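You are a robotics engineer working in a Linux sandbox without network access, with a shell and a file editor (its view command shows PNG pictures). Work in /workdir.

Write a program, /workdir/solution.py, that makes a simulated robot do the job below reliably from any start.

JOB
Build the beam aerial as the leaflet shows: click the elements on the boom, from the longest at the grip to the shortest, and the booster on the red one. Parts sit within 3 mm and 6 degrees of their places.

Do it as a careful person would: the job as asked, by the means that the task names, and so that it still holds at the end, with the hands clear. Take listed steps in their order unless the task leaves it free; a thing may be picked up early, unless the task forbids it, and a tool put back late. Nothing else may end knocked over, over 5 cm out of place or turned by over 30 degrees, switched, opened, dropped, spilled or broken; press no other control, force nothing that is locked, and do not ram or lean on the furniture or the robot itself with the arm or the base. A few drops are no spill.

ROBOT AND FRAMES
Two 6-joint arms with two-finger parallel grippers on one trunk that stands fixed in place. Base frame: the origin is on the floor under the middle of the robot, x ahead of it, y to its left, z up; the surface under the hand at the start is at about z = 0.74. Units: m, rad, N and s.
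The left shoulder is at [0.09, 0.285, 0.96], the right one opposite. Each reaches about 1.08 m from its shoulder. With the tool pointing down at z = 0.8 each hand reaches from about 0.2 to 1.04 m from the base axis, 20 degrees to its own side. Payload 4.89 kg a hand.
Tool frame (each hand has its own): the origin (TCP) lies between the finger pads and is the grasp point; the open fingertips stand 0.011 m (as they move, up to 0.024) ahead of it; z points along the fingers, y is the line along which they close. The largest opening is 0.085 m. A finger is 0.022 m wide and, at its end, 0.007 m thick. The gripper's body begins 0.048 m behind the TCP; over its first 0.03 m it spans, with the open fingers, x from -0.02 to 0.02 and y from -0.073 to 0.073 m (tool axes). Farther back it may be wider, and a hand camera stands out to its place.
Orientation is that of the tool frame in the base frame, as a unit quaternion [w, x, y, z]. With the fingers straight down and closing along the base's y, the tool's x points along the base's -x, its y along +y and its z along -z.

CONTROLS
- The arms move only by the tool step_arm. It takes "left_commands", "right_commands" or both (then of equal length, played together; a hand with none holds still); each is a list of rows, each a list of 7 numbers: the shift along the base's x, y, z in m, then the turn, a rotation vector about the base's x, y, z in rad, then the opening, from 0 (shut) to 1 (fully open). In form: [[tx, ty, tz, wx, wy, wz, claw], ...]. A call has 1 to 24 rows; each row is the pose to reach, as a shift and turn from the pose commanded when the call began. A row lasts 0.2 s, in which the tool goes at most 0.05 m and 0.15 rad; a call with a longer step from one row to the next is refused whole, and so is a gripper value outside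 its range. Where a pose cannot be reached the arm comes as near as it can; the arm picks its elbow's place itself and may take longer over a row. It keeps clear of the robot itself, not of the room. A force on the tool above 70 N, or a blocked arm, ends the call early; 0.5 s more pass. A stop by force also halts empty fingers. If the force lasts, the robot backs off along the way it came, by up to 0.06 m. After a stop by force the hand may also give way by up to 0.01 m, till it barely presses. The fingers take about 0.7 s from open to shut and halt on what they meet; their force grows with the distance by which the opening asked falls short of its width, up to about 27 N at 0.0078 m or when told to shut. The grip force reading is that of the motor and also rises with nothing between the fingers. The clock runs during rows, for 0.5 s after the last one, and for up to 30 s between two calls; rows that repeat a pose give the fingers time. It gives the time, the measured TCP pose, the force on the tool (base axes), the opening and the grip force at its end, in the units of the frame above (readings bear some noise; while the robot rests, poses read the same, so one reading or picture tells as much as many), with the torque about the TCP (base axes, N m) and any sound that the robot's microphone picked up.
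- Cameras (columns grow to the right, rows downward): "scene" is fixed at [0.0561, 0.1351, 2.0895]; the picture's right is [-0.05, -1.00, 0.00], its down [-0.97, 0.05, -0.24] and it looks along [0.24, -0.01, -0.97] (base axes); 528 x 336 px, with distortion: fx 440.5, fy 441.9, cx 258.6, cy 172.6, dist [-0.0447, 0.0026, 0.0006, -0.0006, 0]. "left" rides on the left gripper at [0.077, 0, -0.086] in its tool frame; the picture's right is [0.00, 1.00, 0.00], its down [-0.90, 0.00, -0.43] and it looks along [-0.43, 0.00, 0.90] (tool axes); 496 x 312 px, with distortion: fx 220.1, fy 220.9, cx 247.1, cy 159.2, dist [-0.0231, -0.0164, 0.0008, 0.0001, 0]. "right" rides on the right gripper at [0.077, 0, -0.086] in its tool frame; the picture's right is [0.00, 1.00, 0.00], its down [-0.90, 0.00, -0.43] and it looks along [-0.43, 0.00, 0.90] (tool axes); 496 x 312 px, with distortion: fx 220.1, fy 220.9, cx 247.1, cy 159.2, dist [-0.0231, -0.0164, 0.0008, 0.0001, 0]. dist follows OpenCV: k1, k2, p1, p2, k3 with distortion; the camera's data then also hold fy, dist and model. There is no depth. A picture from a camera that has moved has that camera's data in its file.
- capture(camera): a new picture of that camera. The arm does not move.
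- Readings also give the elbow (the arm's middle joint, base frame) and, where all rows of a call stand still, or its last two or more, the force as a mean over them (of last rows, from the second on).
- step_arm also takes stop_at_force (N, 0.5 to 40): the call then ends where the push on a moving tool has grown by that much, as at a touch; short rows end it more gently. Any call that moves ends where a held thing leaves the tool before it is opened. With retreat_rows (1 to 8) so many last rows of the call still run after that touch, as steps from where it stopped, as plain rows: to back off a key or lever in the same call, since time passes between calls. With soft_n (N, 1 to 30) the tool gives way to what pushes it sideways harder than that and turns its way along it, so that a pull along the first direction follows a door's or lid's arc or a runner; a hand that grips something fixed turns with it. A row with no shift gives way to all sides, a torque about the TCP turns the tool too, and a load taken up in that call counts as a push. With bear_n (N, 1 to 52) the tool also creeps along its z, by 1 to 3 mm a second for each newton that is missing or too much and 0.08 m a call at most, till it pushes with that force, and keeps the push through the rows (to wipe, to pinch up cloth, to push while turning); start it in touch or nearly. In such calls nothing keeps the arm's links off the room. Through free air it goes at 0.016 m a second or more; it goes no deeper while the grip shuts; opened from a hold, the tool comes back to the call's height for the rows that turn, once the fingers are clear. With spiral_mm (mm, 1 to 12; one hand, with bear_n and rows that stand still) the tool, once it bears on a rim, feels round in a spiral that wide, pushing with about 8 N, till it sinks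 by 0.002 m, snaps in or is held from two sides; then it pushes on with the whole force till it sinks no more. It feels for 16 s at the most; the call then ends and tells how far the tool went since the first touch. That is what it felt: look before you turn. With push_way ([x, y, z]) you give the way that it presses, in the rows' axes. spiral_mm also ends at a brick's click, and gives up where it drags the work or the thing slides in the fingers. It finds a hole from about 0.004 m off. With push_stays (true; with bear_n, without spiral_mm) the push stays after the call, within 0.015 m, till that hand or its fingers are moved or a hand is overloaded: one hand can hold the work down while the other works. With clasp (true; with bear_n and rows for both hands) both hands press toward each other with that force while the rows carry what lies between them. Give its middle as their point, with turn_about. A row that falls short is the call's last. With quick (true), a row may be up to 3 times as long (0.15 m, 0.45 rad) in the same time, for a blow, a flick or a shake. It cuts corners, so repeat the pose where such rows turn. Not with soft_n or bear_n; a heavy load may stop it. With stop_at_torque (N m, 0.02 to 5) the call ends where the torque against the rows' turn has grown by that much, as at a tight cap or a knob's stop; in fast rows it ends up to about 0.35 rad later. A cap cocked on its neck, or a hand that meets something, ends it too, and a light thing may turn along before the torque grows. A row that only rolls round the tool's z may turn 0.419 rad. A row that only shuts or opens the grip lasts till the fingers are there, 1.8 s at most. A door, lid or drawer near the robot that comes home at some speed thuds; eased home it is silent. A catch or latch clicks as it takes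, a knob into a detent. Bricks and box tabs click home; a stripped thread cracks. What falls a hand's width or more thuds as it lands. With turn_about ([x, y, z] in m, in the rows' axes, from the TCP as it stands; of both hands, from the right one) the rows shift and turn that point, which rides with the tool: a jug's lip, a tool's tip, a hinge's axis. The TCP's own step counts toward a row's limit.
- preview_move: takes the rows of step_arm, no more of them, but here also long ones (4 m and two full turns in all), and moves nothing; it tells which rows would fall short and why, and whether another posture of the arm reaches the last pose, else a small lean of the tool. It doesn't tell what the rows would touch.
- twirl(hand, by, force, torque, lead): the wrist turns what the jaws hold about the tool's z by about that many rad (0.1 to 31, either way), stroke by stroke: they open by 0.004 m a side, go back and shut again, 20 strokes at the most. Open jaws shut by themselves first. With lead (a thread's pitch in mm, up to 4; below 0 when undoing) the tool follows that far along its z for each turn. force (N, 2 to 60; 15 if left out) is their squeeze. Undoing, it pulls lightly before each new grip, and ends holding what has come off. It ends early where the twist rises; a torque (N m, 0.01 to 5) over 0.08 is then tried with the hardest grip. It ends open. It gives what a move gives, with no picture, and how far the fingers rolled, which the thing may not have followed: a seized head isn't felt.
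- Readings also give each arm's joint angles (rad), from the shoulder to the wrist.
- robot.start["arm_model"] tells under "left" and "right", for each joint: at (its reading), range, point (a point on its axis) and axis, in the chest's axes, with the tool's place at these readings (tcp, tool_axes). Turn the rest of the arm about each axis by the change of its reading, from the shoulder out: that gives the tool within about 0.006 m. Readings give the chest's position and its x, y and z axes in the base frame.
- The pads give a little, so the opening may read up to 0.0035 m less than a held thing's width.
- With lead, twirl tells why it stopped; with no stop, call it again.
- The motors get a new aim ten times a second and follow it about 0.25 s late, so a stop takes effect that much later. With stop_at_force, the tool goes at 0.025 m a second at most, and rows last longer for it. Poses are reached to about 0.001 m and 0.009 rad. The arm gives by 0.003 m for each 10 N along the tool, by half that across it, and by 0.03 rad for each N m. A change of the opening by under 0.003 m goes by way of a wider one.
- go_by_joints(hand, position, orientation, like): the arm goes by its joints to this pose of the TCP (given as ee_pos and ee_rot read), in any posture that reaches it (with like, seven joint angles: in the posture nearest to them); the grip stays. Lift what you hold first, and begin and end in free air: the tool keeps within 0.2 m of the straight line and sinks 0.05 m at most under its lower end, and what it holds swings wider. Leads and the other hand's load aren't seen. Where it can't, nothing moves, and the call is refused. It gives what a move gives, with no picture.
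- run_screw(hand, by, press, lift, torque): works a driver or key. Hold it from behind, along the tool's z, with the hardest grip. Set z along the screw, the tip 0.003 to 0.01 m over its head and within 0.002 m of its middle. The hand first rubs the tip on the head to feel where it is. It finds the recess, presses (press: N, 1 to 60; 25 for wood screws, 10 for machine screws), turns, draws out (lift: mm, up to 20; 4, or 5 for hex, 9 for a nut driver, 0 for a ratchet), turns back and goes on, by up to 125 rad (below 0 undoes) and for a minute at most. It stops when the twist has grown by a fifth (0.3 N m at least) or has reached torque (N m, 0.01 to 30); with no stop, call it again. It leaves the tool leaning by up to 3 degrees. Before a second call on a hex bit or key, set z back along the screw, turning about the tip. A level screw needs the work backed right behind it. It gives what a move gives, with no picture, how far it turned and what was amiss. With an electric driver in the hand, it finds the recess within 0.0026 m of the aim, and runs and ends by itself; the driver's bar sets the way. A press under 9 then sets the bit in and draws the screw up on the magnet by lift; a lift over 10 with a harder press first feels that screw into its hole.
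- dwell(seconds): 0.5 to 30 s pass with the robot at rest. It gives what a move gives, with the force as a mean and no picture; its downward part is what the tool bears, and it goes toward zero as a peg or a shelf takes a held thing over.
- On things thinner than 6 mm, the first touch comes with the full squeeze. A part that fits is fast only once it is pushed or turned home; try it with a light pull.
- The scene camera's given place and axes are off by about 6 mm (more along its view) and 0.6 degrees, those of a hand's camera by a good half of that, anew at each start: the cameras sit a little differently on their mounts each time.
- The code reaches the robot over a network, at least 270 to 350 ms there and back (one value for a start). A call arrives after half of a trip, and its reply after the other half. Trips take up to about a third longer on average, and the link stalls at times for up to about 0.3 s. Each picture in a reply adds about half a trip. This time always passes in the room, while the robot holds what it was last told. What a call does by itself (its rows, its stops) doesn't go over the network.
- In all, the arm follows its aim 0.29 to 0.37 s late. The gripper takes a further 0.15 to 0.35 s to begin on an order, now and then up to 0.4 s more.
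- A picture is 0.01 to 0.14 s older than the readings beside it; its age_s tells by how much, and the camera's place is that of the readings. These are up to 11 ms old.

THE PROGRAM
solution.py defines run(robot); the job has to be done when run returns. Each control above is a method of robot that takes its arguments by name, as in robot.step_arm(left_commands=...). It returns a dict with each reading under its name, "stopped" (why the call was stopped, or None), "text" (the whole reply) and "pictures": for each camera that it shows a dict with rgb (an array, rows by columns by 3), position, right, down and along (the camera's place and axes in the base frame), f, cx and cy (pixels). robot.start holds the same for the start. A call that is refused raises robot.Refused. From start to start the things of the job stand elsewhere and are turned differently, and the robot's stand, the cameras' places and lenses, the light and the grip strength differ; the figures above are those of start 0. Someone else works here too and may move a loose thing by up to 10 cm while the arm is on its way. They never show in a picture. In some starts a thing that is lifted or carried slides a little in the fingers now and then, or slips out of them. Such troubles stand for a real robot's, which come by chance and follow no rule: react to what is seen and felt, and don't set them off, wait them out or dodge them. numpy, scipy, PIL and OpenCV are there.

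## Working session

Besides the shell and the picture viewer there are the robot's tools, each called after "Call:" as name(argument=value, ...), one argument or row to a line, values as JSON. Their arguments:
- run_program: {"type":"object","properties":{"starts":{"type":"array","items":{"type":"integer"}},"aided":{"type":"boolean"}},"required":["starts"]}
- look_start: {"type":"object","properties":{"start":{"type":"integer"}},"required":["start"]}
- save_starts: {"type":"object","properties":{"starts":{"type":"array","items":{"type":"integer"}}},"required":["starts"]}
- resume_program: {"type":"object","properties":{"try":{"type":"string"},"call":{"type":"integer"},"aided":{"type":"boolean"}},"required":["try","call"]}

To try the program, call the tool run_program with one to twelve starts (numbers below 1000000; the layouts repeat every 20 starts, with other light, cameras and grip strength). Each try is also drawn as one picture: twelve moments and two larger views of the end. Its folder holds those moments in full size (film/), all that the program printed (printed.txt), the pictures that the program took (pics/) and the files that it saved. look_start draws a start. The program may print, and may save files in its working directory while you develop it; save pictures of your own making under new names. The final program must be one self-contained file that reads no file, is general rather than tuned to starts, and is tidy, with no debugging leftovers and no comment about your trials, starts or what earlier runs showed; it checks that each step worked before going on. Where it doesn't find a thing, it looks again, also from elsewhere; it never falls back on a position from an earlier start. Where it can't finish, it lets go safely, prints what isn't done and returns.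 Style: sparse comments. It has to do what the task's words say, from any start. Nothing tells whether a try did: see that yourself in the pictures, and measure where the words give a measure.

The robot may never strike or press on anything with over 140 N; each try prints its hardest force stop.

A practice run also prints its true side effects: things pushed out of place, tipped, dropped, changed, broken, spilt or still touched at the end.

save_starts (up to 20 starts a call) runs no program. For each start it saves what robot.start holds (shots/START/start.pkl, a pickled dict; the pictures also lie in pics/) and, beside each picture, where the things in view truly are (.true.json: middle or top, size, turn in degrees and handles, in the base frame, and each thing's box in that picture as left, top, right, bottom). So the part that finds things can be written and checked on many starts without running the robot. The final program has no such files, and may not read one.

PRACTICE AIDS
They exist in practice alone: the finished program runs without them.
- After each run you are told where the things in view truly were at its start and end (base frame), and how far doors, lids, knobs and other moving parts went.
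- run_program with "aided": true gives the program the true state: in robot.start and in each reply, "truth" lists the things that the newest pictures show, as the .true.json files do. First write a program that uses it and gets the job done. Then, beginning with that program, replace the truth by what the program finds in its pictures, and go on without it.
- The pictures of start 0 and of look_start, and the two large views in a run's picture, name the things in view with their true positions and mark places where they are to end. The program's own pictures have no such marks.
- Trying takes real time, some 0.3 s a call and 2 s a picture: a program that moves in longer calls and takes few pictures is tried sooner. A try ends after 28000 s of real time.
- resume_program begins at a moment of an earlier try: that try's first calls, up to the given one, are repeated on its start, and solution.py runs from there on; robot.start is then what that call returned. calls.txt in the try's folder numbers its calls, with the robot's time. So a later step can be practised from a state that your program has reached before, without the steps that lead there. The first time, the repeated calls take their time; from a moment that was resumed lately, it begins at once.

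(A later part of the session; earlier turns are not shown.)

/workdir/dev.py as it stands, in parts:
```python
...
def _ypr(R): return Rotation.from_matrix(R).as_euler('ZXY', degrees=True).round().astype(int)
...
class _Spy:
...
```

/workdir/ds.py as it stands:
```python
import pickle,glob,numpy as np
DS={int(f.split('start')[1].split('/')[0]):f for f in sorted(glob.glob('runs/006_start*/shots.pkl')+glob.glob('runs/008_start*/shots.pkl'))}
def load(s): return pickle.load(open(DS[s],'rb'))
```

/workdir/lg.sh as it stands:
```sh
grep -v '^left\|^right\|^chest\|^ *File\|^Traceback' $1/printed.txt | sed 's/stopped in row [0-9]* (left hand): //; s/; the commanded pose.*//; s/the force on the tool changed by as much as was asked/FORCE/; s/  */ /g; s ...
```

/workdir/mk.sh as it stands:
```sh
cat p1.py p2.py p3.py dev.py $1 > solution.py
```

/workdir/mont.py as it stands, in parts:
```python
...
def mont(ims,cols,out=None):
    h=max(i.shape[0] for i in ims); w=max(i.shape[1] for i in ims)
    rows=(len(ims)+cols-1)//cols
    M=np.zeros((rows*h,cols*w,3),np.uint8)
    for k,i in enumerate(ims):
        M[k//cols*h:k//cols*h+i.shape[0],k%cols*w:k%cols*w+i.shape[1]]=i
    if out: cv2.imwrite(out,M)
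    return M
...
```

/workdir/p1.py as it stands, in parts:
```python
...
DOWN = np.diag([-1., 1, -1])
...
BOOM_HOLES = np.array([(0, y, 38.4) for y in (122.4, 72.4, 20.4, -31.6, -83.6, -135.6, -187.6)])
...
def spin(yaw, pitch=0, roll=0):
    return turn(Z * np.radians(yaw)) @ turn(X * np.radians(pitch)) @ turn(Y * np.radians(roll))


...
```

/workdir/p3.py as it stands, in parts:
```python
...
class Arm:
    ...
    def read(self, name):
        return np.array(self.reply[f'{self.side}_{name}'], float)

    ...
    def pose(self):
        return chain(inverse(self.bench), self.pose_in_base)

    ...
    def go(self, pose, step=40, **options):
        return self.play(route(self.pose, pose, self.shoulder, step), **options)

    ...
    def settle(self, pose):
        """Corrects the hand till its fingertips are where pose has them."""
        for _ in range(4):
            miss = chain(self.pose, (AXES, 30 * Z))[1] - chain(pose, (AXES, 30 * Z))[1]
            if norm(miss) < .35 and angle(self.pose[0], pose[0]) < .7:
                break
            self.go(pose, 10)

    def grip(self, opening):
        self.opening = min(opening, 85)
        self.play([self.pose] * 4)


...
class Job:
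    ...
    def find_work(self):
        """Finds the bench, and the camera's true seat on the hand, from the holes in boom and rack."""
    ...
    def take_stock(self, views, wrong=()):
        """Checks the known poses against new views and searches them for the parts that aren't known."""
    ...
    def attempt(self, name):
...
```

```bash
cd /workdir && sh lg.sh runs/010_start14 | grep -n "in hand\|gripped" | cut -c1-150; sh lg.sh runs/010_start5 | grep "in hand\|gripped\|spiral\|entered" | cut -c1-150; ls runs/010_start14/pics | grep png | sed -n '48,52p;66,70p' | tr '\n' ' '; cat mont.py; cat dv.py
```

```text
12:[101s p15] gripped 18.0 17.8 [ 0.1 -0.1 27.1] [ 0. 0. 27.2]
13:[111s p16] in hand 24 24 [-1.3 0. 0.7] 0.7 [ 3.6 123.3 66.5] [90 -1 0] ERR [ 1.2 -0. -2.1] 1
21:[175s p23] gripped 24.0 24.0 [ 0.4 0.4 27.2] [ 0. 0. 26.8]
22:[183s p24] in hand 46 46 [ 0.4 0. -0.6] 0.0 [-0.4 72.8 68.2] [90 0 0] ERR [-0.8 -0.6 -0.4] -1
30:[252s p31] gripped 18.1 17.8 [ 0.5 -0.2 26.2] [ 0. 0. 27.2]
31:[260s p32] in hand 64 64 [-0.8 0. 0.3] 0.0 [ 0.4 18.8 68.6] [90 0 0] ERR [-0.1 -0.6 -1. ] 0
39:[335s p39] gripped 18.1 17.8 [-0.5 -0.1 27.7] [ 0. 0. 27.2]
40:[343s p40] in hand 46 46 [-0. 0. -1.1] 2.5 [ 0.8 -33.8 69.2] [90 2 0] ERR [ 0.4 -0.2 -1.4] 1
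48:[406s p47] gripped 18.0 17.8 [-0.2 -0.2 27. ] [ 0. 0. 27.2]
49:[414s p48] in hand 44 38 [ 4.2 0. -3.9] 5.8 [ -4.7 -83.6 71. ] [90 6 0] ERR [-4.9 -0. 3.4] 6
50:[416s p49] in hand 39 35 [-4.7 0. 4.4] 6.4 [ 4.7 -83.4 65.1] [90 -6 0] ERR [-0.1 0.2 -0.5] 0
51:[419s p50] in hand 44 44 [0.1 0. 0.1] 0.2 [ 0.3 -83.7 68.2] [90 0 0] ERR [-0.2 -0.1 -0.4] 0
59:[483s p57] gripped 17.8 17.8 [-0.2 -0. 27.9] [ 0. 0. 27.2]
60:[491s p58] in hand 75 75 [-1.2 0. 0.4] 1.3 [ 1.7 -136.2 66. ] [90 -2 0] ERR [ 0.2 0.5 -1.6] 2
68:[554s p65] gripped 18.2 17.8 [-0.5 -0.2 26.8] [ 0. 0. 27.2]
69:[563s p66] in hand 28 24 [-4.5 0. 4.6] 0.3 [ 3.8 -187.6 63.1] [90 0 0] ERR [ 4.3 0. -5.5] -1
70:[566s p67] in hand 34 32 [-2.3 0. 2.3] 1.1 [ 3.3 -187.4 65.9] [90 -1 0] ERR [ 6.8 0.2 -7.7] 0
71:[568s p68] in hand 32 29 [-1.5 0. 1.5] 0.4 [ 0.9 -187.2 67. ] [90 0 0] ERR [ 7.4 0.4 -9.6] -1
80:[657s p80] gripped 18.0 17.8 [ 0.4 -0.2 26.1] [ 0. 0. 27.2]
81:[665s p81] in hand 57 57 [-1.7 0. 2.2] 3.0 [ 0.8 -188.2 67. ] [90 3 0] ERR [ 0.4 0.4 -1.6] 3
89:[731s p88] gripped 38.2 37.6 [ 9.1 -0.2 27.7] [ 8.9 0. 27.2]
90:[740s p89] in hand 21 20 [1.8 0. 1.1] 0.7 [-0.4 72.3 87.6] [-90 0 -1] ERR [ 0.1 -1. -1. ] -1
[108s p15] gripped 17.9 17.8 [ 0.3 0.1 27. ] [ 0. 0. 27.2]
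[117s p16] in hand 55 54 [ 3. 0. -6.6] 1.8 [ -3. 123.3 75.2] [90 2 0] ERR [-3.7 0.4 6.5] 1
[120s p17] in hand 43 41 [ 3. 0. -0.9] 7.1 [ -3.6 122. 69.4] [90 7 0] ERR [-7.1 0.1 6.7] 6
[123s p18] in hand 50 46 [-2.7 0. 1.6] 5.7 [ 4.5 122.6 67.5] [90 -6 0] ERR [-4.6 -0.3 4.8] -3
[133s p18] entered 15.7 False [ 1.1 -1. 3.3] FORCE
[151s p18] spiral 10.7 clock: 151.0
[238s p30] gripped 17.9 17.8 [ 1.2 -0.5 26.6] [ 0. 0. 27.2]
[245s p31] in hand 45 32 [ 8.1 0. -8.4] 9.4 [ -8.4 122.2 76.2] [90 9 0] ERR [-7.8 0.3 7.4] 8
[248s p32] in hand 43 43 [ 1.1 0. -0.9] 0.7 [ -1. 123.3 69.6] [90 1 0] ERR [-9.8 0.3 7.9] -9
[258s p32] entered 15.8 False [0.3 0.8 1.8] FORCE
[276s p32] spiral 15.8 clock: 275.9
[360s p44] gripped 17.9 17.8 [-0.6 0.1 27.3] [ 0. 0. 27.2]
[367s p45] in hand 48 35 [ 7.9 0. -8.9] 5.3 [ -6.9 122.8 77.6] [90 6 0] ERR [-7.5 -0.2 8.8] 6
[370s p46] in hand 43 33 [0.1 0. 0.4] 3.8 [ -0.3 122.1 68.4] [90 4 0] ERR [-8. 0.1 6.7] -2
[380s p46] entered 15.0 False [0.1 1.1 3.2] FORCE
[398s p46] spiral 14.7 clock: 397.7
[471s p56] gripped 17.9 17.8 [-0.6 0. 27.1] [ 0. 0. 27.2]
[480s p57] in hand 51 45 [-4.8 0. -0.4] 1.2 [-85.6 56.1 42.6] [0 1 0] ERR [-0.4 0.1 -0.2] 0
[483s p58] in hand 51 50 [-0.1 0. 0.2] 0.0 [-85.9 58.7 41.3] [0 0 0] ERR [ 0.3 -0.2 -0.4] -2
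[534s p62] gripped 17.9 17.8 [-0.1 0.2 26.5] [ 0. 0. 27.2]
[543s p63] in hand 52 48 [ 1.5 0. -0.7] 3.4 [ -1.3 121.2 68.6] [90 3 0] ERR [-1.9 0.3 0.9] 2
[554s p63] entered 10.8 False [-1.4 1.1 2.8] FORCE
[560s p63] spiral 1.0 clock: 559.9
300_left.png 303_left.png 309_left.png 325_left.png 328_left.png 409_left.png 412_left.png 418_left.png 435_left.png 439_left.png import cv2,numpy as np,sys
def mont(ims,cols,out=None):
    h=max(i.shape[0] for i in ims); w=max(i.shape[1] for i in ims)
    rows=(len(ims)+cols-1)//cols
    M=np.zeros((rows*h,cols*w,3),np.uint8)
    for k,i in enumerate(ims):
        M[k//cols*h:k//cols*h+i.shape[0],k%cols*w:k%cols*w+i.shape[1]]=i
    if out: cv2.imwrite(out,M)
    return M
if __name__=='__main__':
    out=sys.argv[1]; cols=int(sys.argv[2]); s=float(sys.argv[3])
    ims=[]
    for f in sys.argv[4:]:
        a=cv2.imread(f); a=cv2.resize(a,None,fx=s,fy=s,interpolation=cv2.INTER_CUBIC)
        cv2.putText(a,'/'.join(f.split('/')[-3:])[-32:],(4,14),0,0.45,(0,255,255),1)
        ims.append(a)
    mont(ims,cols,out)
from ds import *
from mont import mont
import cv2
CAL=pickle.load(open('cal.pkl','rb'))
def mount(s): return CAL[s]*[1e3,1e3,1e3,1,1,1]
def tname(n): return 'signal booster' if n=='booster' else n+' element'
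def draw(view,shape,R,p,half=50,s=2.5,label=None,dots=True):
    uv=view.project(p+R[:,2]*6);M=np.array([[-s,0,s*half+s*uv[0]],[0,-s,s*half+s*uv[1]]])
    im=cv2.warpAffine(np.ascontiguousarray(view.pic['rgb'][:,:,::-1]),M,(int(2*half*s),)*2,flags=cv2.INTER_CUBIC)
    at,out,inner=shape.edges((view.eye-p)@R)[:3]
    if dots:
      for q,i in zip(view.project(at@R.T+p)@M[:,:2].T+M[:,2],inner): cv2.circle(im,tuple(int(c) for c in np.clip(q*16,-1e6,1e6)),12,(255,0,255) if i else (255,255,0),-1,cv2.LINE_AA,4)
    if label: cv2.putText(im,label,(2,12),0,0.4,(255,255,255))
    return im
def ypr(R):
    from scipy.spatial.transform import Rotation
    return Rotation.from_matrix(R).as_euler('ZXY',degrees=True)
```

```bash
cd /workdir && ls runs/010_start5/pics | grep png | sed -n '16,20p' | tr '\n' ' '; python3 - <<'E'
import cv2,glob
from mont import mont
def pic(r,k):
    fs=sorted(f for f in glob.glob(f'runs/{r}/pics/*_left.png') if '/000_' not in f)
    a=cv2.imread(fs[k-1]);print(fs[k-1]);a=a[110:312,187:307];return cv2.resize(a,None,fx=2.6,fy=2.6,interpolation=cv2.INTER_CUBIC)
mont([pic('010_start14',66),pic('010_start14',48),pic('010_start5',16),pic('010_start14',89)],4,'v/a.png')
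E
```

```text
047_left.png 050_left.png 056_left.png 078_left.png 081_left.png runs/010_start14/pics/435_left.png
runs/010_start14/pics/325_left.png
runs/010_start5/pics/078_left.png
runs/010_start14/pics/563_left.png
```

View /workdir/v/a.png

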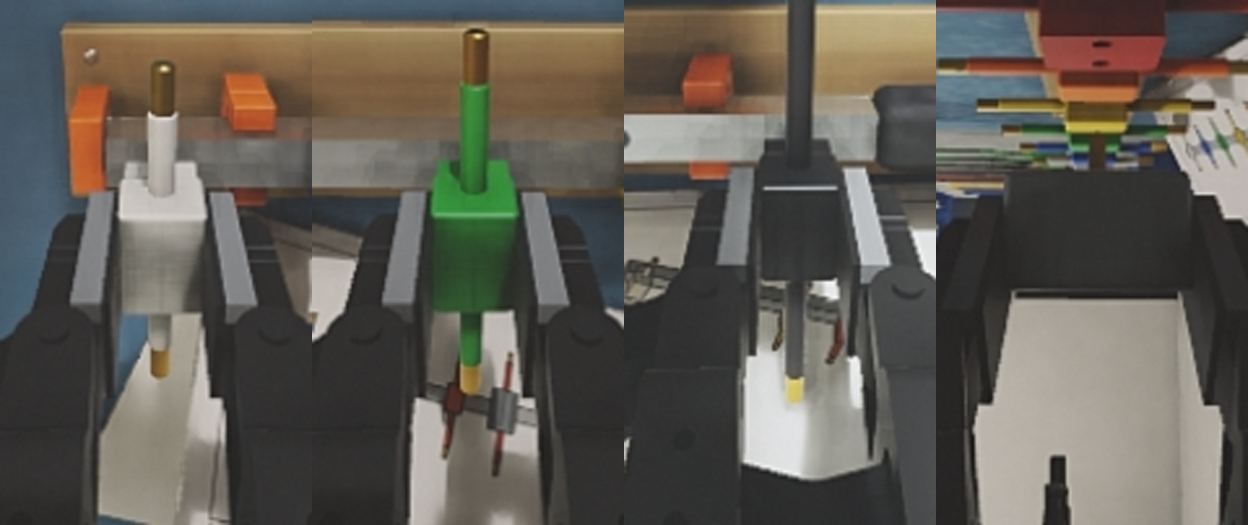

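```bash
cd /workdir && cat > x2.py <<'E'
Job.check_hold = lambda self: None
def run(robot):
    np.set_printoptions(suppress=True, linewidth=200)
    robot=_Spy(robot)
    Arm(robot, 'right').go((DOWN, np.array([500., -450, 1120])))
    job=Job(robot);arm=job.arm
    job.take_stock(job.find_work())
    job.attempt('red');job.attempt('booster')
    print('CAL',list(job.mount),arm.bench[0].tolist(),list(arm.bench[1]))
    def st(tag):
        h=[l for l in (arm.reply['text']).split('\n') if 'heard' in l]
        print(tag,arm.pose[1].round(1),np.round(arm.read('ft_force'),1),np.round(arm.read('moment'),2),h);return h
    def tr(n):
        r=robot.capture(camera='left');print([(t['name'][:5],t['centre'],t.get('tilt'),t.get('turn')) for t in r['truth'] if any(k in t['name'] for k in n)])
    def nudge(v,R=AXES,**kw):
        arm.reply=robot.step_arm(left_commands=[[*(np.array(v)/1000),*Rotation.from_matrix(R).as_rotvec(),arm.opening/85]]*2,**kw)
    def press():
        arm.grip(40);arm.go((DOWN,p+50*Z));tr(['red','boost','boom']);arm.grip(0);arm.go((DOWN,p+26*Z));
        arm.go((DOWN,p+15*Z),1,stop_at_force=12);st('fingertip');arm.go((DOWN,p+50*Z));arm.grip(40);tr(['red','boost','boom'])
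    p=BOOM_HOLES[1]+(20.1+26.5)*Z
    for tag,v,R in (('pull',(0,0,.7),AXES),('yaw',(0,0,0),spin(1.2)),('pitch',(0,0,0),spin(0,1.2)),('side',(0,.5,0),AXES)):
        arm.opening=40
        arm.go((DOWN,p+60*Z));arm.go((DOWN,p),5);arm.settle((DOWN,p));arm.grip(0);st(tag)
        for k in range(8):
            nudge(v,R)
            if st(k): break
        tr(['red','boost','boom'])
        for _ in range(k+1): nudge(-np.array(v),R.T)
        st('back')
        press()
    print(' '*2500)
E
sh mk.sh x2.py
```

```text
(no output)
```

Call:
run_program(
  starts=[3],
  aided=true,
)

```text
start 3: the program ran to its end; ended at 376 s after 229 calls; force stops 0; side effects: none; picture: runs/013_start3/film.png
truly, at the start (base frame, m): black element middle [0.48, 0.158, 0.764], turned -90.0 degrees; red element middle [0.48, 0.314, 0.766], turned -90.0 degrees; orange element middle [0.524, 0.02, 0.753], turned 3.0 degrees; yellow element middle [0.569, 0.366, 0.753], turned 5.0 degrees; green element middle [0.48, 0.21, 0.764], turned -90.0 degrees; blue element middle [0.417, 0.111, 0.753], turned 66.0 degrees; white element middle [0.48, 0.262, 0.764], turned -90.0 degrees; signal booster middle [0.413, 0.0, 0.757], turned -78.0 degrees; aerial boom middle [0.64, 0.213, 0.771], turned -90.0 degrees; green plug middle [0.604, -0.2, 0.746], turned -90.0 degrees; green lead middle [0.48, -0.226, 0.743]; green plug middle [0.604, -0.252, 0.746], turned -90.0 degrees; leaflet middle [0.837, 0.23, 0.873], turned -90.0 degrees; black plug middle [0.602, -0.312, 0.746], turned -90.0 degrees
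truly, at the end (base frame, m): black element middle [0.48, 0.158, 0.764], turned -90.0 degrees; red element middle [0.64, 0.285, 0.783], turned -93.0 degrees; orange element middle [0.524, 0.02, 0.753], turned 3.0 degrees; yellow element middle [0.569, 0.366, 0.753], turned 5.0 degrees; green element middle [0.48, 0.21, 0.764], turned -90.0 degrees; blue element middle [0.417, 0.111, 0.753], turned 66.0 degrees; white element middle [0.48, 0.262, 0.764], turned -90.0 degrees; signal booster middle [0.64, 0.285, 0.807], turned -90.0 degrees; aerial boom middle [0.64, 0.213, 0.771], turned -90.0 degrees; leaflet middle [0.837, 0.23, 0.873], turned -90.0 degrees; black lead middle [0.48, -0.338, 0.743]; black plug middle [0.602, -0.364, 0.746], turned -90.0 degrees; black plug middle [0.602, -0.312, 0.746], turned -90.0 degrees; green plug middle [0.604, -0.252, 0.746], turned -90.0 degrees; green lead middle [0.48, -0.226, 0.743]
```

```bash
cd /workdir; sh lg.sh runs/013_start3 | grep -v search
```

```text
[81s p14] inspect red 72 [0.39 0.43 0.44] [-159.6 101.5 21.5] [90 0 -1] ERR [ 0.2 -0.1 -0.2] 1
[81s p14] seat red cost 0.4 w 24.0 12.0 lean 1 0 to [ 0. 72. 38.] [90 0 0] out [ 0. 0. 40.]
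[87s p15] hover 0.44
[105s p15] gripped 24.0 24.0 [ 0.8 -0.2 26.6] [ 0. 0. 26.8]
[123s p15] entered 2.2 False [-0.8 2.1 1.8] None
 . step_arm ['heard: snap'] None
[125s p15] pressed 1.0 True [-2.2 2.8 9.5] None
[142s p18] inspect red 106 [0.6 0.57 0.52] [ 0.2 71.7 38.7] [89 0 1] ERR [ 0. -0.7 -1. ] 1
[154s p21] inspect booster 75 [0.39 0.53 0.38] [-226.5 -212.7 9.3] [102 -2 1] ERR [ 0.1 -0.1 -0.4] 2
[154s p21] seat booster cost 0.6 w 27.6 12.0 lean 2 0 to [ 0. 72. 58.] [90 0 0] out [ 0. 0. 40.]
[160s p22] hover 0.54
[179s p22] gripped 28.0 27.6 [-0.3 0. 27.4] [ 0. 0. 26.5]
[197s p22] entered 1.9 False [ 0.1 -0.6 0. ] None
 . step_arm ['heard: snap'] None
[199s p22] pressed 0.6 True [0.1 2.9 4.4] None
[216s p25] inspect booster 78 [0.41 0.41 0.44] [ 0.2 71.9 59.8] [90 -2 0] ERR [-0.3 -0.5 0.1] 2
CAL [np.float64(-1.4142395994624541), np.float64(0.8426594501013787), np.float64(0.8009732816930472), np.float64(0.0007079779636959818), np.float64(-0.004072626533081822)
pull [ 0.1 72.6 84.1] [ 0.1 -1.2 0.6] [-0.01 0. 0.06] []
0 [-0.2 72.6 84.2] [ 2.3 -0.1 -1.7] [ 0.01 -0.15 0.01] []
1 [ 0.1 72.6 85.1] [ 2.9 -0.3 -1.9] [ 0.08 -0.2 0.05] []
 . step_arm ['heard: pop'] None
2 [-0.1 71.9 86. ] [ 0.7 0.9 -0.3] [0.02 0.02 0.01] ['heard: pop']
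[('red e', [0.64, 0.285, 0.784], 0, None), ('signa', [0.639, 0.284, 0.809], 0, None), ('aeria', [0.64, 0.213, 0.771], 0, None)]
back [ 0.9 72.7 85. ] [-1.2 0.3 2.6] [-0.01 0.07 0.02] []
 . step_arm ['heard: snap'] None
[('red e', [0.64, 0.285, 0.784], 0, None), ('signa', [0.64, 0.285, 0.807], 0, None), ('aeria', [0.64, 0.213, 0.771], 0, None)]
fingertip [ 1.3 74. 107.2] [ 0.5 -0.6 0.8] [-0.02 0.01 0. ] []
[('red e', [0.64, 0.285, 0.784], 0, None), ('signa', [0.64, 0.285, 0.807], 0, None), ('aeria', [0.64, 0.213, 0.771], 0, None)]
yaw [-0.7 72.4 84.6] [-0.2 0.1 0.7] [ 0. -0.02 0.02] []
0 [-1. 72.4 84.6] [-2.4 0.4 1.4] [ 0. 0.04 -0.4 ] []
1 [-0.8 72.3 84.7] [-2.7 -0.6 0.8] [-0.03 0.1 -0.82] []
2 [-0.9 72.3 84.7] [-3.1 0.2 1.1] [-0.04 0.14 -1.06] []
3 [-0.9 72.4 84.7] [ 0.1 1.2 -0.2] [-0.02 -0.01 -1.34] []
4 [-0.5 72.4 84.6] [-2.8 0.7 0.7] [-0.02 0.1 -1.39] []
5 [-0.5 72.4 84.6] [-0.5 0.8 2.6] [-0.02 0.05 -1.44] []
6 [-0.5 72.4 84.6] [ 0.5 1.2 -0.3] [-0.03 -0.02 -1.53] []
7 [-0.3 71.9 84.7] [ 2.1 0.5 -0.1] [ 0.04 -0.06 -0.44] []
[('red e', [0.64, 0.285, 0.784], 0, None), ('signa', [0.64, 0.285, 0.807], 0, None), ('aeria', [0.64, 0.213, 0.772], 0, None)]
back [-0.2 71.8 84.9] [-1. -1.1 0.2] [-0.03 -0.09 1.44] []
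 . step_arm ['heard: pop'] None
[('red e', [0.64, 0.285, 0.784], 0, None), ('signa', [0.64, 0.285, 0.807], 0, None), ('aeria', [0.64, 0.213, 0.771], 0, None)]
 . step_arm ['heard: snap'] FORCE
fingertip [ 1.9 73.2 107.5] [-0.2 0.2 0.2] [-0.01 0.02 -0.02] ['heard: snap']
[('red e', [0.64, 0.285, 0.784], 0, None), ('signa', [0.64, 0.285, 0.807], 0, None), ('aeria', [0.64, 0.213, 0.771], 0, None)]
pitch [ 0.3 71.9 84.9] [ 1. -0.1 1.1] [-0.07 0.03 0.5 ] []
 . step_arm ['heard: pop'] None
0 [ 0. 71.7 85.1] [0. 0.3 0. ] [-0.09 0.01 0. ] ['heard: pop']
[('red e', [0.64, 0.285, 0.784], 1, None), ('signa', [0.64, 0.285, 0.807], 1, None), ('aeria', [0.64, 0.213, 0.771], 0, None)]
back [ 0. 71.9 84.9] [-0.4 -0.3 0.1] [-0.01 -0.01 0. ] []
[('red e', [0.64, 0.285, 0.783], 0, None), ('signa', [0.64, 0.285, 0.807], 0, None), ('aeria', [0.64, 0.213, 0.771], 0, None)]
fingertip [ 0.9 73. 107.1] [ 0.3 -0.8 1.1] [-0.02 0.02 0. ] []
[('red e', [0.64, 0.285, 0.783], 0, None), ('signa', [0.64, 0.285, 0.807], 0, None), ('aeria', [0.64, 0.213, 0.771], 0, None)]
side [ 0.4 73.6 85.5] [-1.1 0. 0.5] [-0.02 -0.01 0.05] []
0 [ 0. 74. 85.5] [ 0.8 -2.2 1.5] [-0.07 -0.08 0.05] []
1 [ 0. 74.1 85.5] [ 0.2 -4.1 2.8] [-0.1 0.01 0. ] []
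2 [ 0. 74.1 85.6] [ 0.2 -4.5 -0.7] [-0.15 0.02 0.04] []
 . step_arm ['heard: pop'] None
3 [-0.1 74.6 85.8] [ 0.2 -2.6 0.7] [-0.12 -0.01 -0.02] ['heard: pop']
[('red e', [0.64, 0.286, 0.784], 2, None), ('signa', [0.64, 0.287, 0.807], 0, None), ('aeria', [0.64, 0.213, 0.771], 0, None)]
 . step_arm ['heard: snap'] None
back [ 0.2 72.2 85.3] [-0.1 1.5 2. ] [ 0.09 0.03 -0.02] []
[('red e', [0.64, 0.285, 0.783], 0, None), ('signa', [0.64, 0.285, 0.807], 0, None), ('aeria', [0.64, 0.213, 0.771], 0, None)]
fingertip [ 1.5 73.5 107.2] [-1.2 -0.9 1.4] [-0.02 0.02 0.01] []
[('red e', [0.64, 0.285, 0.783], 0, None), ('signa', [0.64, 0.285, 0.807], 0, None), ('aeria', [0.64, 0.213, 0.771], 0, None)]
 
```

```bash
cd /workdir && grep CAL runs/013_start3/printed.txt | sed 's/np.float64//g' | cut -c1-600; tail -3 runs/013_start3/calls.txt; grep -n "fingertip" -B2 runs/013_start3/printed.txt | cut -c1-220; cat > x3.py <<'E'
def run(robot):
    np.set_printoptions(suppress=True, linewidth=200)
    robot=_Spy(robot)
    job=Job(robot);arm=job.arm;arm.bench=(AXES,np.array([640.,213,740]))
    def st(tag):
        h=[l for l in (arm.reply['text']).split('\n') if 'heard' in l]
        print(tag,arm.pose[1].round(1),_ypr(arm.pose[0]@DOWN),np.round(arm.read('ft_force'),1),np.round(arm.read('moment'),2),h);return h
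    def tr(n=['red','boost','boom']):
        r=robot.capture(camera='left');print([[v for k,v in t.items() if k in('centre','tilt','yaw','turned','turn_deg')] for t in r['truth'] if any(k in t['name'] for k in n)]);return r
    def nudge(v,R=AXES,**kw):
        arm.reply=robot.step_arm(left_commands=[[*(np.array(v)/1000),*Rotation.from_matrix(R).as_rotvec(),arm.opening/85]]*2,**kw)
    print(tr()['truth'][0])
    p=BOOM_HOLES[1]+(20.1+26.5)*Z
    arm.opening=40
    arm.go((DOWN,p+60*Z));arm.go((DOWN,p),5);arm.settle((DOWN,p));arm.grip(0);st('grip')
    for k in range(4):
        nudge((0,0,-.6));st('down')
    for s in (1,1,1,1,-1,-1,-1,-1):
        nudge((0,0,0),spin(.8*s));h=st('yaw');tr()
        if h: break
    arm.grip(40);st('open');arm.go((DOWN,p+60*Z));tr()
    R=spin(90)@DOWN;q=BOOM_HOLES[1]+(9+21)*Z
    arm.opening=48;arm.go((R,q+70*Z));arm.go((R,q+4*Z),6);arm.settle((R,q+3*Z))
    for k in range(9):
        nudge((0,0,-.7));st('rods')
    arm.go((R,q+70*Z));tr()
    print(' '*2500)
E
sh mk.sh x3.py
```

```text
CAL [(-1.4142395994624541), (0.8426594501013787), (0.8009732816930472), (0.0007079779636959818), (-0.004072626533081822), (-0.0059184117060487726)] [[0.9999999941364833, -0.00010829142802815175, 0.0], [0.00010829142802815175, 0.9999999941364833, 0.0], [0.0, 0.0, 1.0]] [(639.8068589538265), (212.5074417606629), (739.8108686397799)]
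227 372.7 s step_arm
228 375.2 s step_arm
229 375.5 s capture
34-[('red e', [0.64, 0.285, 0.784], 0, None), ('signa', [0.64, 0.285, 0.807], 0, None), ('aeria', [0.64, 0.213, 0.771], 0, None)]
35-    . step_arm [] stopped in row 9 (left hand): the force on the tool changed by as much as was asked; the commanded pose now lies on the row's line, as far along as the tool got
36:fingertip [  1.3  74.  107.2] [ 0.5 -0.6  0.8] [-0.02  0.01  0.  ] []
--
50-[('red e', [0.64, 0.285, 0.784], 0, None), ('signa', [0.64, 0.285, 0.807], 0, None), ('aeria', [0.64, 0.213, 0.771], 0, None)]
51-    . step_arm ['heard: snap'] stopped in row 12 (left hand): the force on the tool changed by as much as was asked; the commanded pose now lies on the row's line, as far along as the tool got
52:fingertip [  1.9  73.2 107.5] [-0.2  0.2  0.2] [-0.01  0.02 -0.02] ['heard: snap']
--
59-[('red e', [0.64, 0.285, 0.783], 0, None), ('signa', [0.64, 0.285, 0.807], 0, None), ('aeria', [0.64, 0.213, 0.771], 0, None)]
60-    . step_arm [] stopped in row 10 (left hand): the force on the tool changed by as much as was asked; the commanded pose now lies on the row's line, as far along as the tool got
61:fingertip [  0.9  73.  107.1] [ 0.3 -0.8  1.1] [-0.02  0.02  0.  ] []
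--
72-[('red e', [0.64, 0.285, 0.783], 0, None), ('signa', [0.64, 0.285, 0.807], 0, None), ('aeria', [0.64, 0.213, 0.771], 0, None)]
73-    . step_arm [] stopped in row 13 (left hand): the force on the tool changed by as much as was asked; the commanded pose now lies on the row's line, as far along as the tool got
74:fingertip [  1.5  73.5 107.2] [-1.2 -0.9  1.4] [-0.02  0.02  0.01] []
```

Call:
resume_program(
  try="013_start3",
  call=228,
  aided=true,
)

```text
start 3: the program ran to its end; ended at 433 s after 48 calls; force stops 0; side effects: none; picture: runs/014_start3/film.png
truly, at the start (base frame, m): black element middle [0.48, 0.158, 0.764], turned -90.0 degrees; red element middle [0.48, 0.314, 0.766], turned -90.0 degrees; orange element middle [0.524, 0.02, 0.753], turned 3.0 degrees; yellow element middle [0.569, 0.366, 0.753], turned 5.0 degrees; green element middle [0.48, 0.21, 0.764], turned -90.0 degrees; blue element middle [0.417, 0.111, 0.753], turned 66.0 degrees; white element middle [0.48, 0.262, 0.764], turned -90.0 degrees; signal booster middle [0.413, 0.0, 0.757], turned -78.0 degrees; aerial boom middle [0.64, 0.213, 0.771], turned -90.0 degrees; green plug middle [0.604, -0.2, 0.746], turned -90.0 degrees; green lead middle [0.48, -0.226, 0.743]; green plug middle [0.604, -0.252, 0.746], turned -90.0 degrees; leaflet middle [0.837, 0.23, 0.873], turned -90.0 degrees; black plug middle [0.602, -0.312, 0.746], turned -90.0 degrees
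truly, at the end (base frame, m): black element middle [0.48, 0.158, 0.764], turned -90.0 degrees; red element middle [0.64, 0.285, 0.784], turned -90.0 degrees; orange element middle [0.524, 0.02, 0.753], turned 3.0 degrees; yellow element middle [0.569, 0.366, 0.753], turned 5.0 degrees; green element middle [0.48, 0.21, 0.764], turned -90.0 degrees; blue element middle [0.417, 0.111, 0.753], turned 66.0 degrees; white element middle [0.48, 0.262, 0.764], turned -90.0 degrees; signal booster middle [0.64, 0.285, 0.807], turned -90.0 degrees; aerial boom middle [0.64, 0.213, 0.771], turned -90.0 degrees; leaflet middle [0.837, 0.23, 0.873], turned -90.0 degrees; black lead middle [0.48, -0.338, 0.743]; black plug middle [0.602, -0.364, 0.746], turned -90.0 degrees; black plug middle [0.602, -0.312, 0.746], turned -90.0 degrees; green plug middle [0.604, -0.252, 0.746], turned -90.0 degrees; green lead middle [0.48, -0.226, 0.743]
```

```bash
cd /workdir && sh lg.sh runs/014_start3
```

```text
[[[0.639, 0.285, 0.783], -90.0, 0], [[0.639, 0.285, 0.807], -90.0, 0], [[0.64, 0.213, 0.771], -90.0, 0]]
{'name': 'black element', 'centre': [0.48, 0.158, 0.764], 'size': [0.018, 0.126, 0.027], 'yaw': -90.0, 'tilt': 0, 'foot_top_z': [0.751, 0.778]}
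grip [-0.4 70.9 84.5] [0 0 0] [-0.4 -1. 0.4] [-0.03 -0.02 -0.01] []
down [ 0.4 71.5 84.4] [0 0 0] [-0.5 0.4 2.5] [-0.07 0.01 0. ] []
down [ 0.6 71.5 84.3] [0 0 0] [-1.7 0.4 6.5] [-0.06 0.07 -0.04] []
down [ 0.6 71.5 84.3] [0 0 0] [-1.7 0.5 6.4] [-0.05 0.07 0.01] []
down [ 0.6 71.5 84.3] [0 0 0] [-0.9 0.3 6.4] [-0.05 0.04 0. ] []
yaw [ 0.6 71.6 84.3] [1 0 0] [-2.2 -0.4 7.3] [-0.04 0.09 -0.06] []
[[[0.64, 0.285, 0.783], -89.0, 1], [[0.64, 0.285, 0.807], -89.0, 1], [[0.64, 0.213, 0.771], -90.0, 0]]
yaw [ 0.4 71.7 84.2] [1 0 0] [-0.4 0.3 9.5] [-0.04 0.04 0. ] []
[[[0.64, 0.285, 0.783], -89.0, 0], [[0.64, 0.285, 0.807], -89.0, 1], [[0.64, 0.213, 0.771], -90.0, 0]]
yaw [ 0.5 71.6 84.3] [2 0 0] [-2.4 0.1 6.6] [-0.06 0.07 -0.02] []
[[[0.64, 0.285, 0.783], -88.0, 1], [[0.64, 0.285, 0.807], -88.0, 1], [[0.64, 0.213, 0.771], -90.0, 0]]
yaw [ 0.1 71.5 84.3] [3 0 0] [-0.2 0.6 6.6] [-0.08 -0.01 -0.04] []
[[[0.64, 0.285, 0.783], -87.0, 1], [[0.64, 0.284, 0.807], -87.0, 1], [[0.64, 0.213, 0.771], -90.0, 0]]
yaw [ 0.6 71.5 84.2] [2 0 0] [-1.4 0.5 7.4] [-0.06 0.05 -0.01] []
[[[0.64, 0.285, 0.783], -88.0, 1], [[0.64, 0.284, 0.807], -88.0, 1], [[0.64, 0.213, 0.771], -90.0, 0]]
yaw [ 0.5 71.6 84.2] [2 0 0] [ 0.4 -0.2 7.2] [-0.06 -0.01 0. ] []
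[[[0.64, 0.285, 0.783], -88.0, 0], [[0.64, 0.284, 0.807], -88.0, 0], [[0.64, 0.213, 0.771], -90.0, 0]]
yaw [ 0.4 71.3 84.3] [1 0 0] [ 0.7 -0.8 7.1] [-0.09 -0.02 0. ] []
[[[0.64, 0.285, 0.784], -89.0, 1], [[0.64, 0.284, 0.807], -89.0, 1], [[0.64, 0.213, 0.771], -90.0, 0]]
yaw [ 0.5 71. 84.3] [0 0 0] [-0.1 1.5 8.8] [0.02 0.06 0.02] []
[[[0.64, 0.284, 0.783], -90.0, 1], [[0.64, 0.284, 0.807], -90.0, 1], [[0.64, 0.213, 0.771], -90.0, 0]]
open [ 0.5 71. 84.4] [0 0 0] [-0.2 -0.3 0.6] [0. 0.02 0.01] []
[[[0.64, 0.284, 0.783], -90.0, 0], [[0.64, 0.284, 0.807], -90.0, 0], [[0.64, 0.213, 0.771], -90.0, 0]]
rods [ 0. 73. 70.5] [90 0 0] [-0.6 0.4 0. ] [ 0.02 -0.04 -0.01] []
rods [ 0. 72.8 69.2] [90 0 0] [0.3 0.3 0.4] [-0.01 0. -0.01] []
 . step_arm ['heard: snap'] None
rods [ 0. 72.9 68.8] [90 0 0] [-0.6 0.7 2. ] [-0.04 -0.01 -0.01] ['heard: snap']
rods [ 0. 73. 68.7] [90 0 0] [-1. -2.2 4.2] [-0.07 -0.01 0.03] []
rods [-0.2 73. 68.7] [90 0 0] [ 1.4 -0.3 7.7] [-0.01 -0.02 0.01] []
rods [-0.2 73. 68.7] [90 0 0] [0.5 0.7 6.6] [-0.04 -0.01 0. ] []
rods [-0.2 73. 68.7] [90 0 0] [ 0.5 -0.2 7.1] [ 0.02 -0.03 -0.03] []
rods [-0.4 73. 68.8] [90 0 0] [-0.2 0.1 9.3] [ 0.02 0.02 -0.03] []
rods [-0.1 73. 68.8] [90 0 0] [-1.5 0.6 9.7] [0.02 0.04 0. ] []
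[[[0.64, 0.285, 0.784], -90.0, 0], [[0.64, 0.285, 0.807], -90.0, 0], [[0.64, 0.213, 0.771], -90.0, 0]]
 
```

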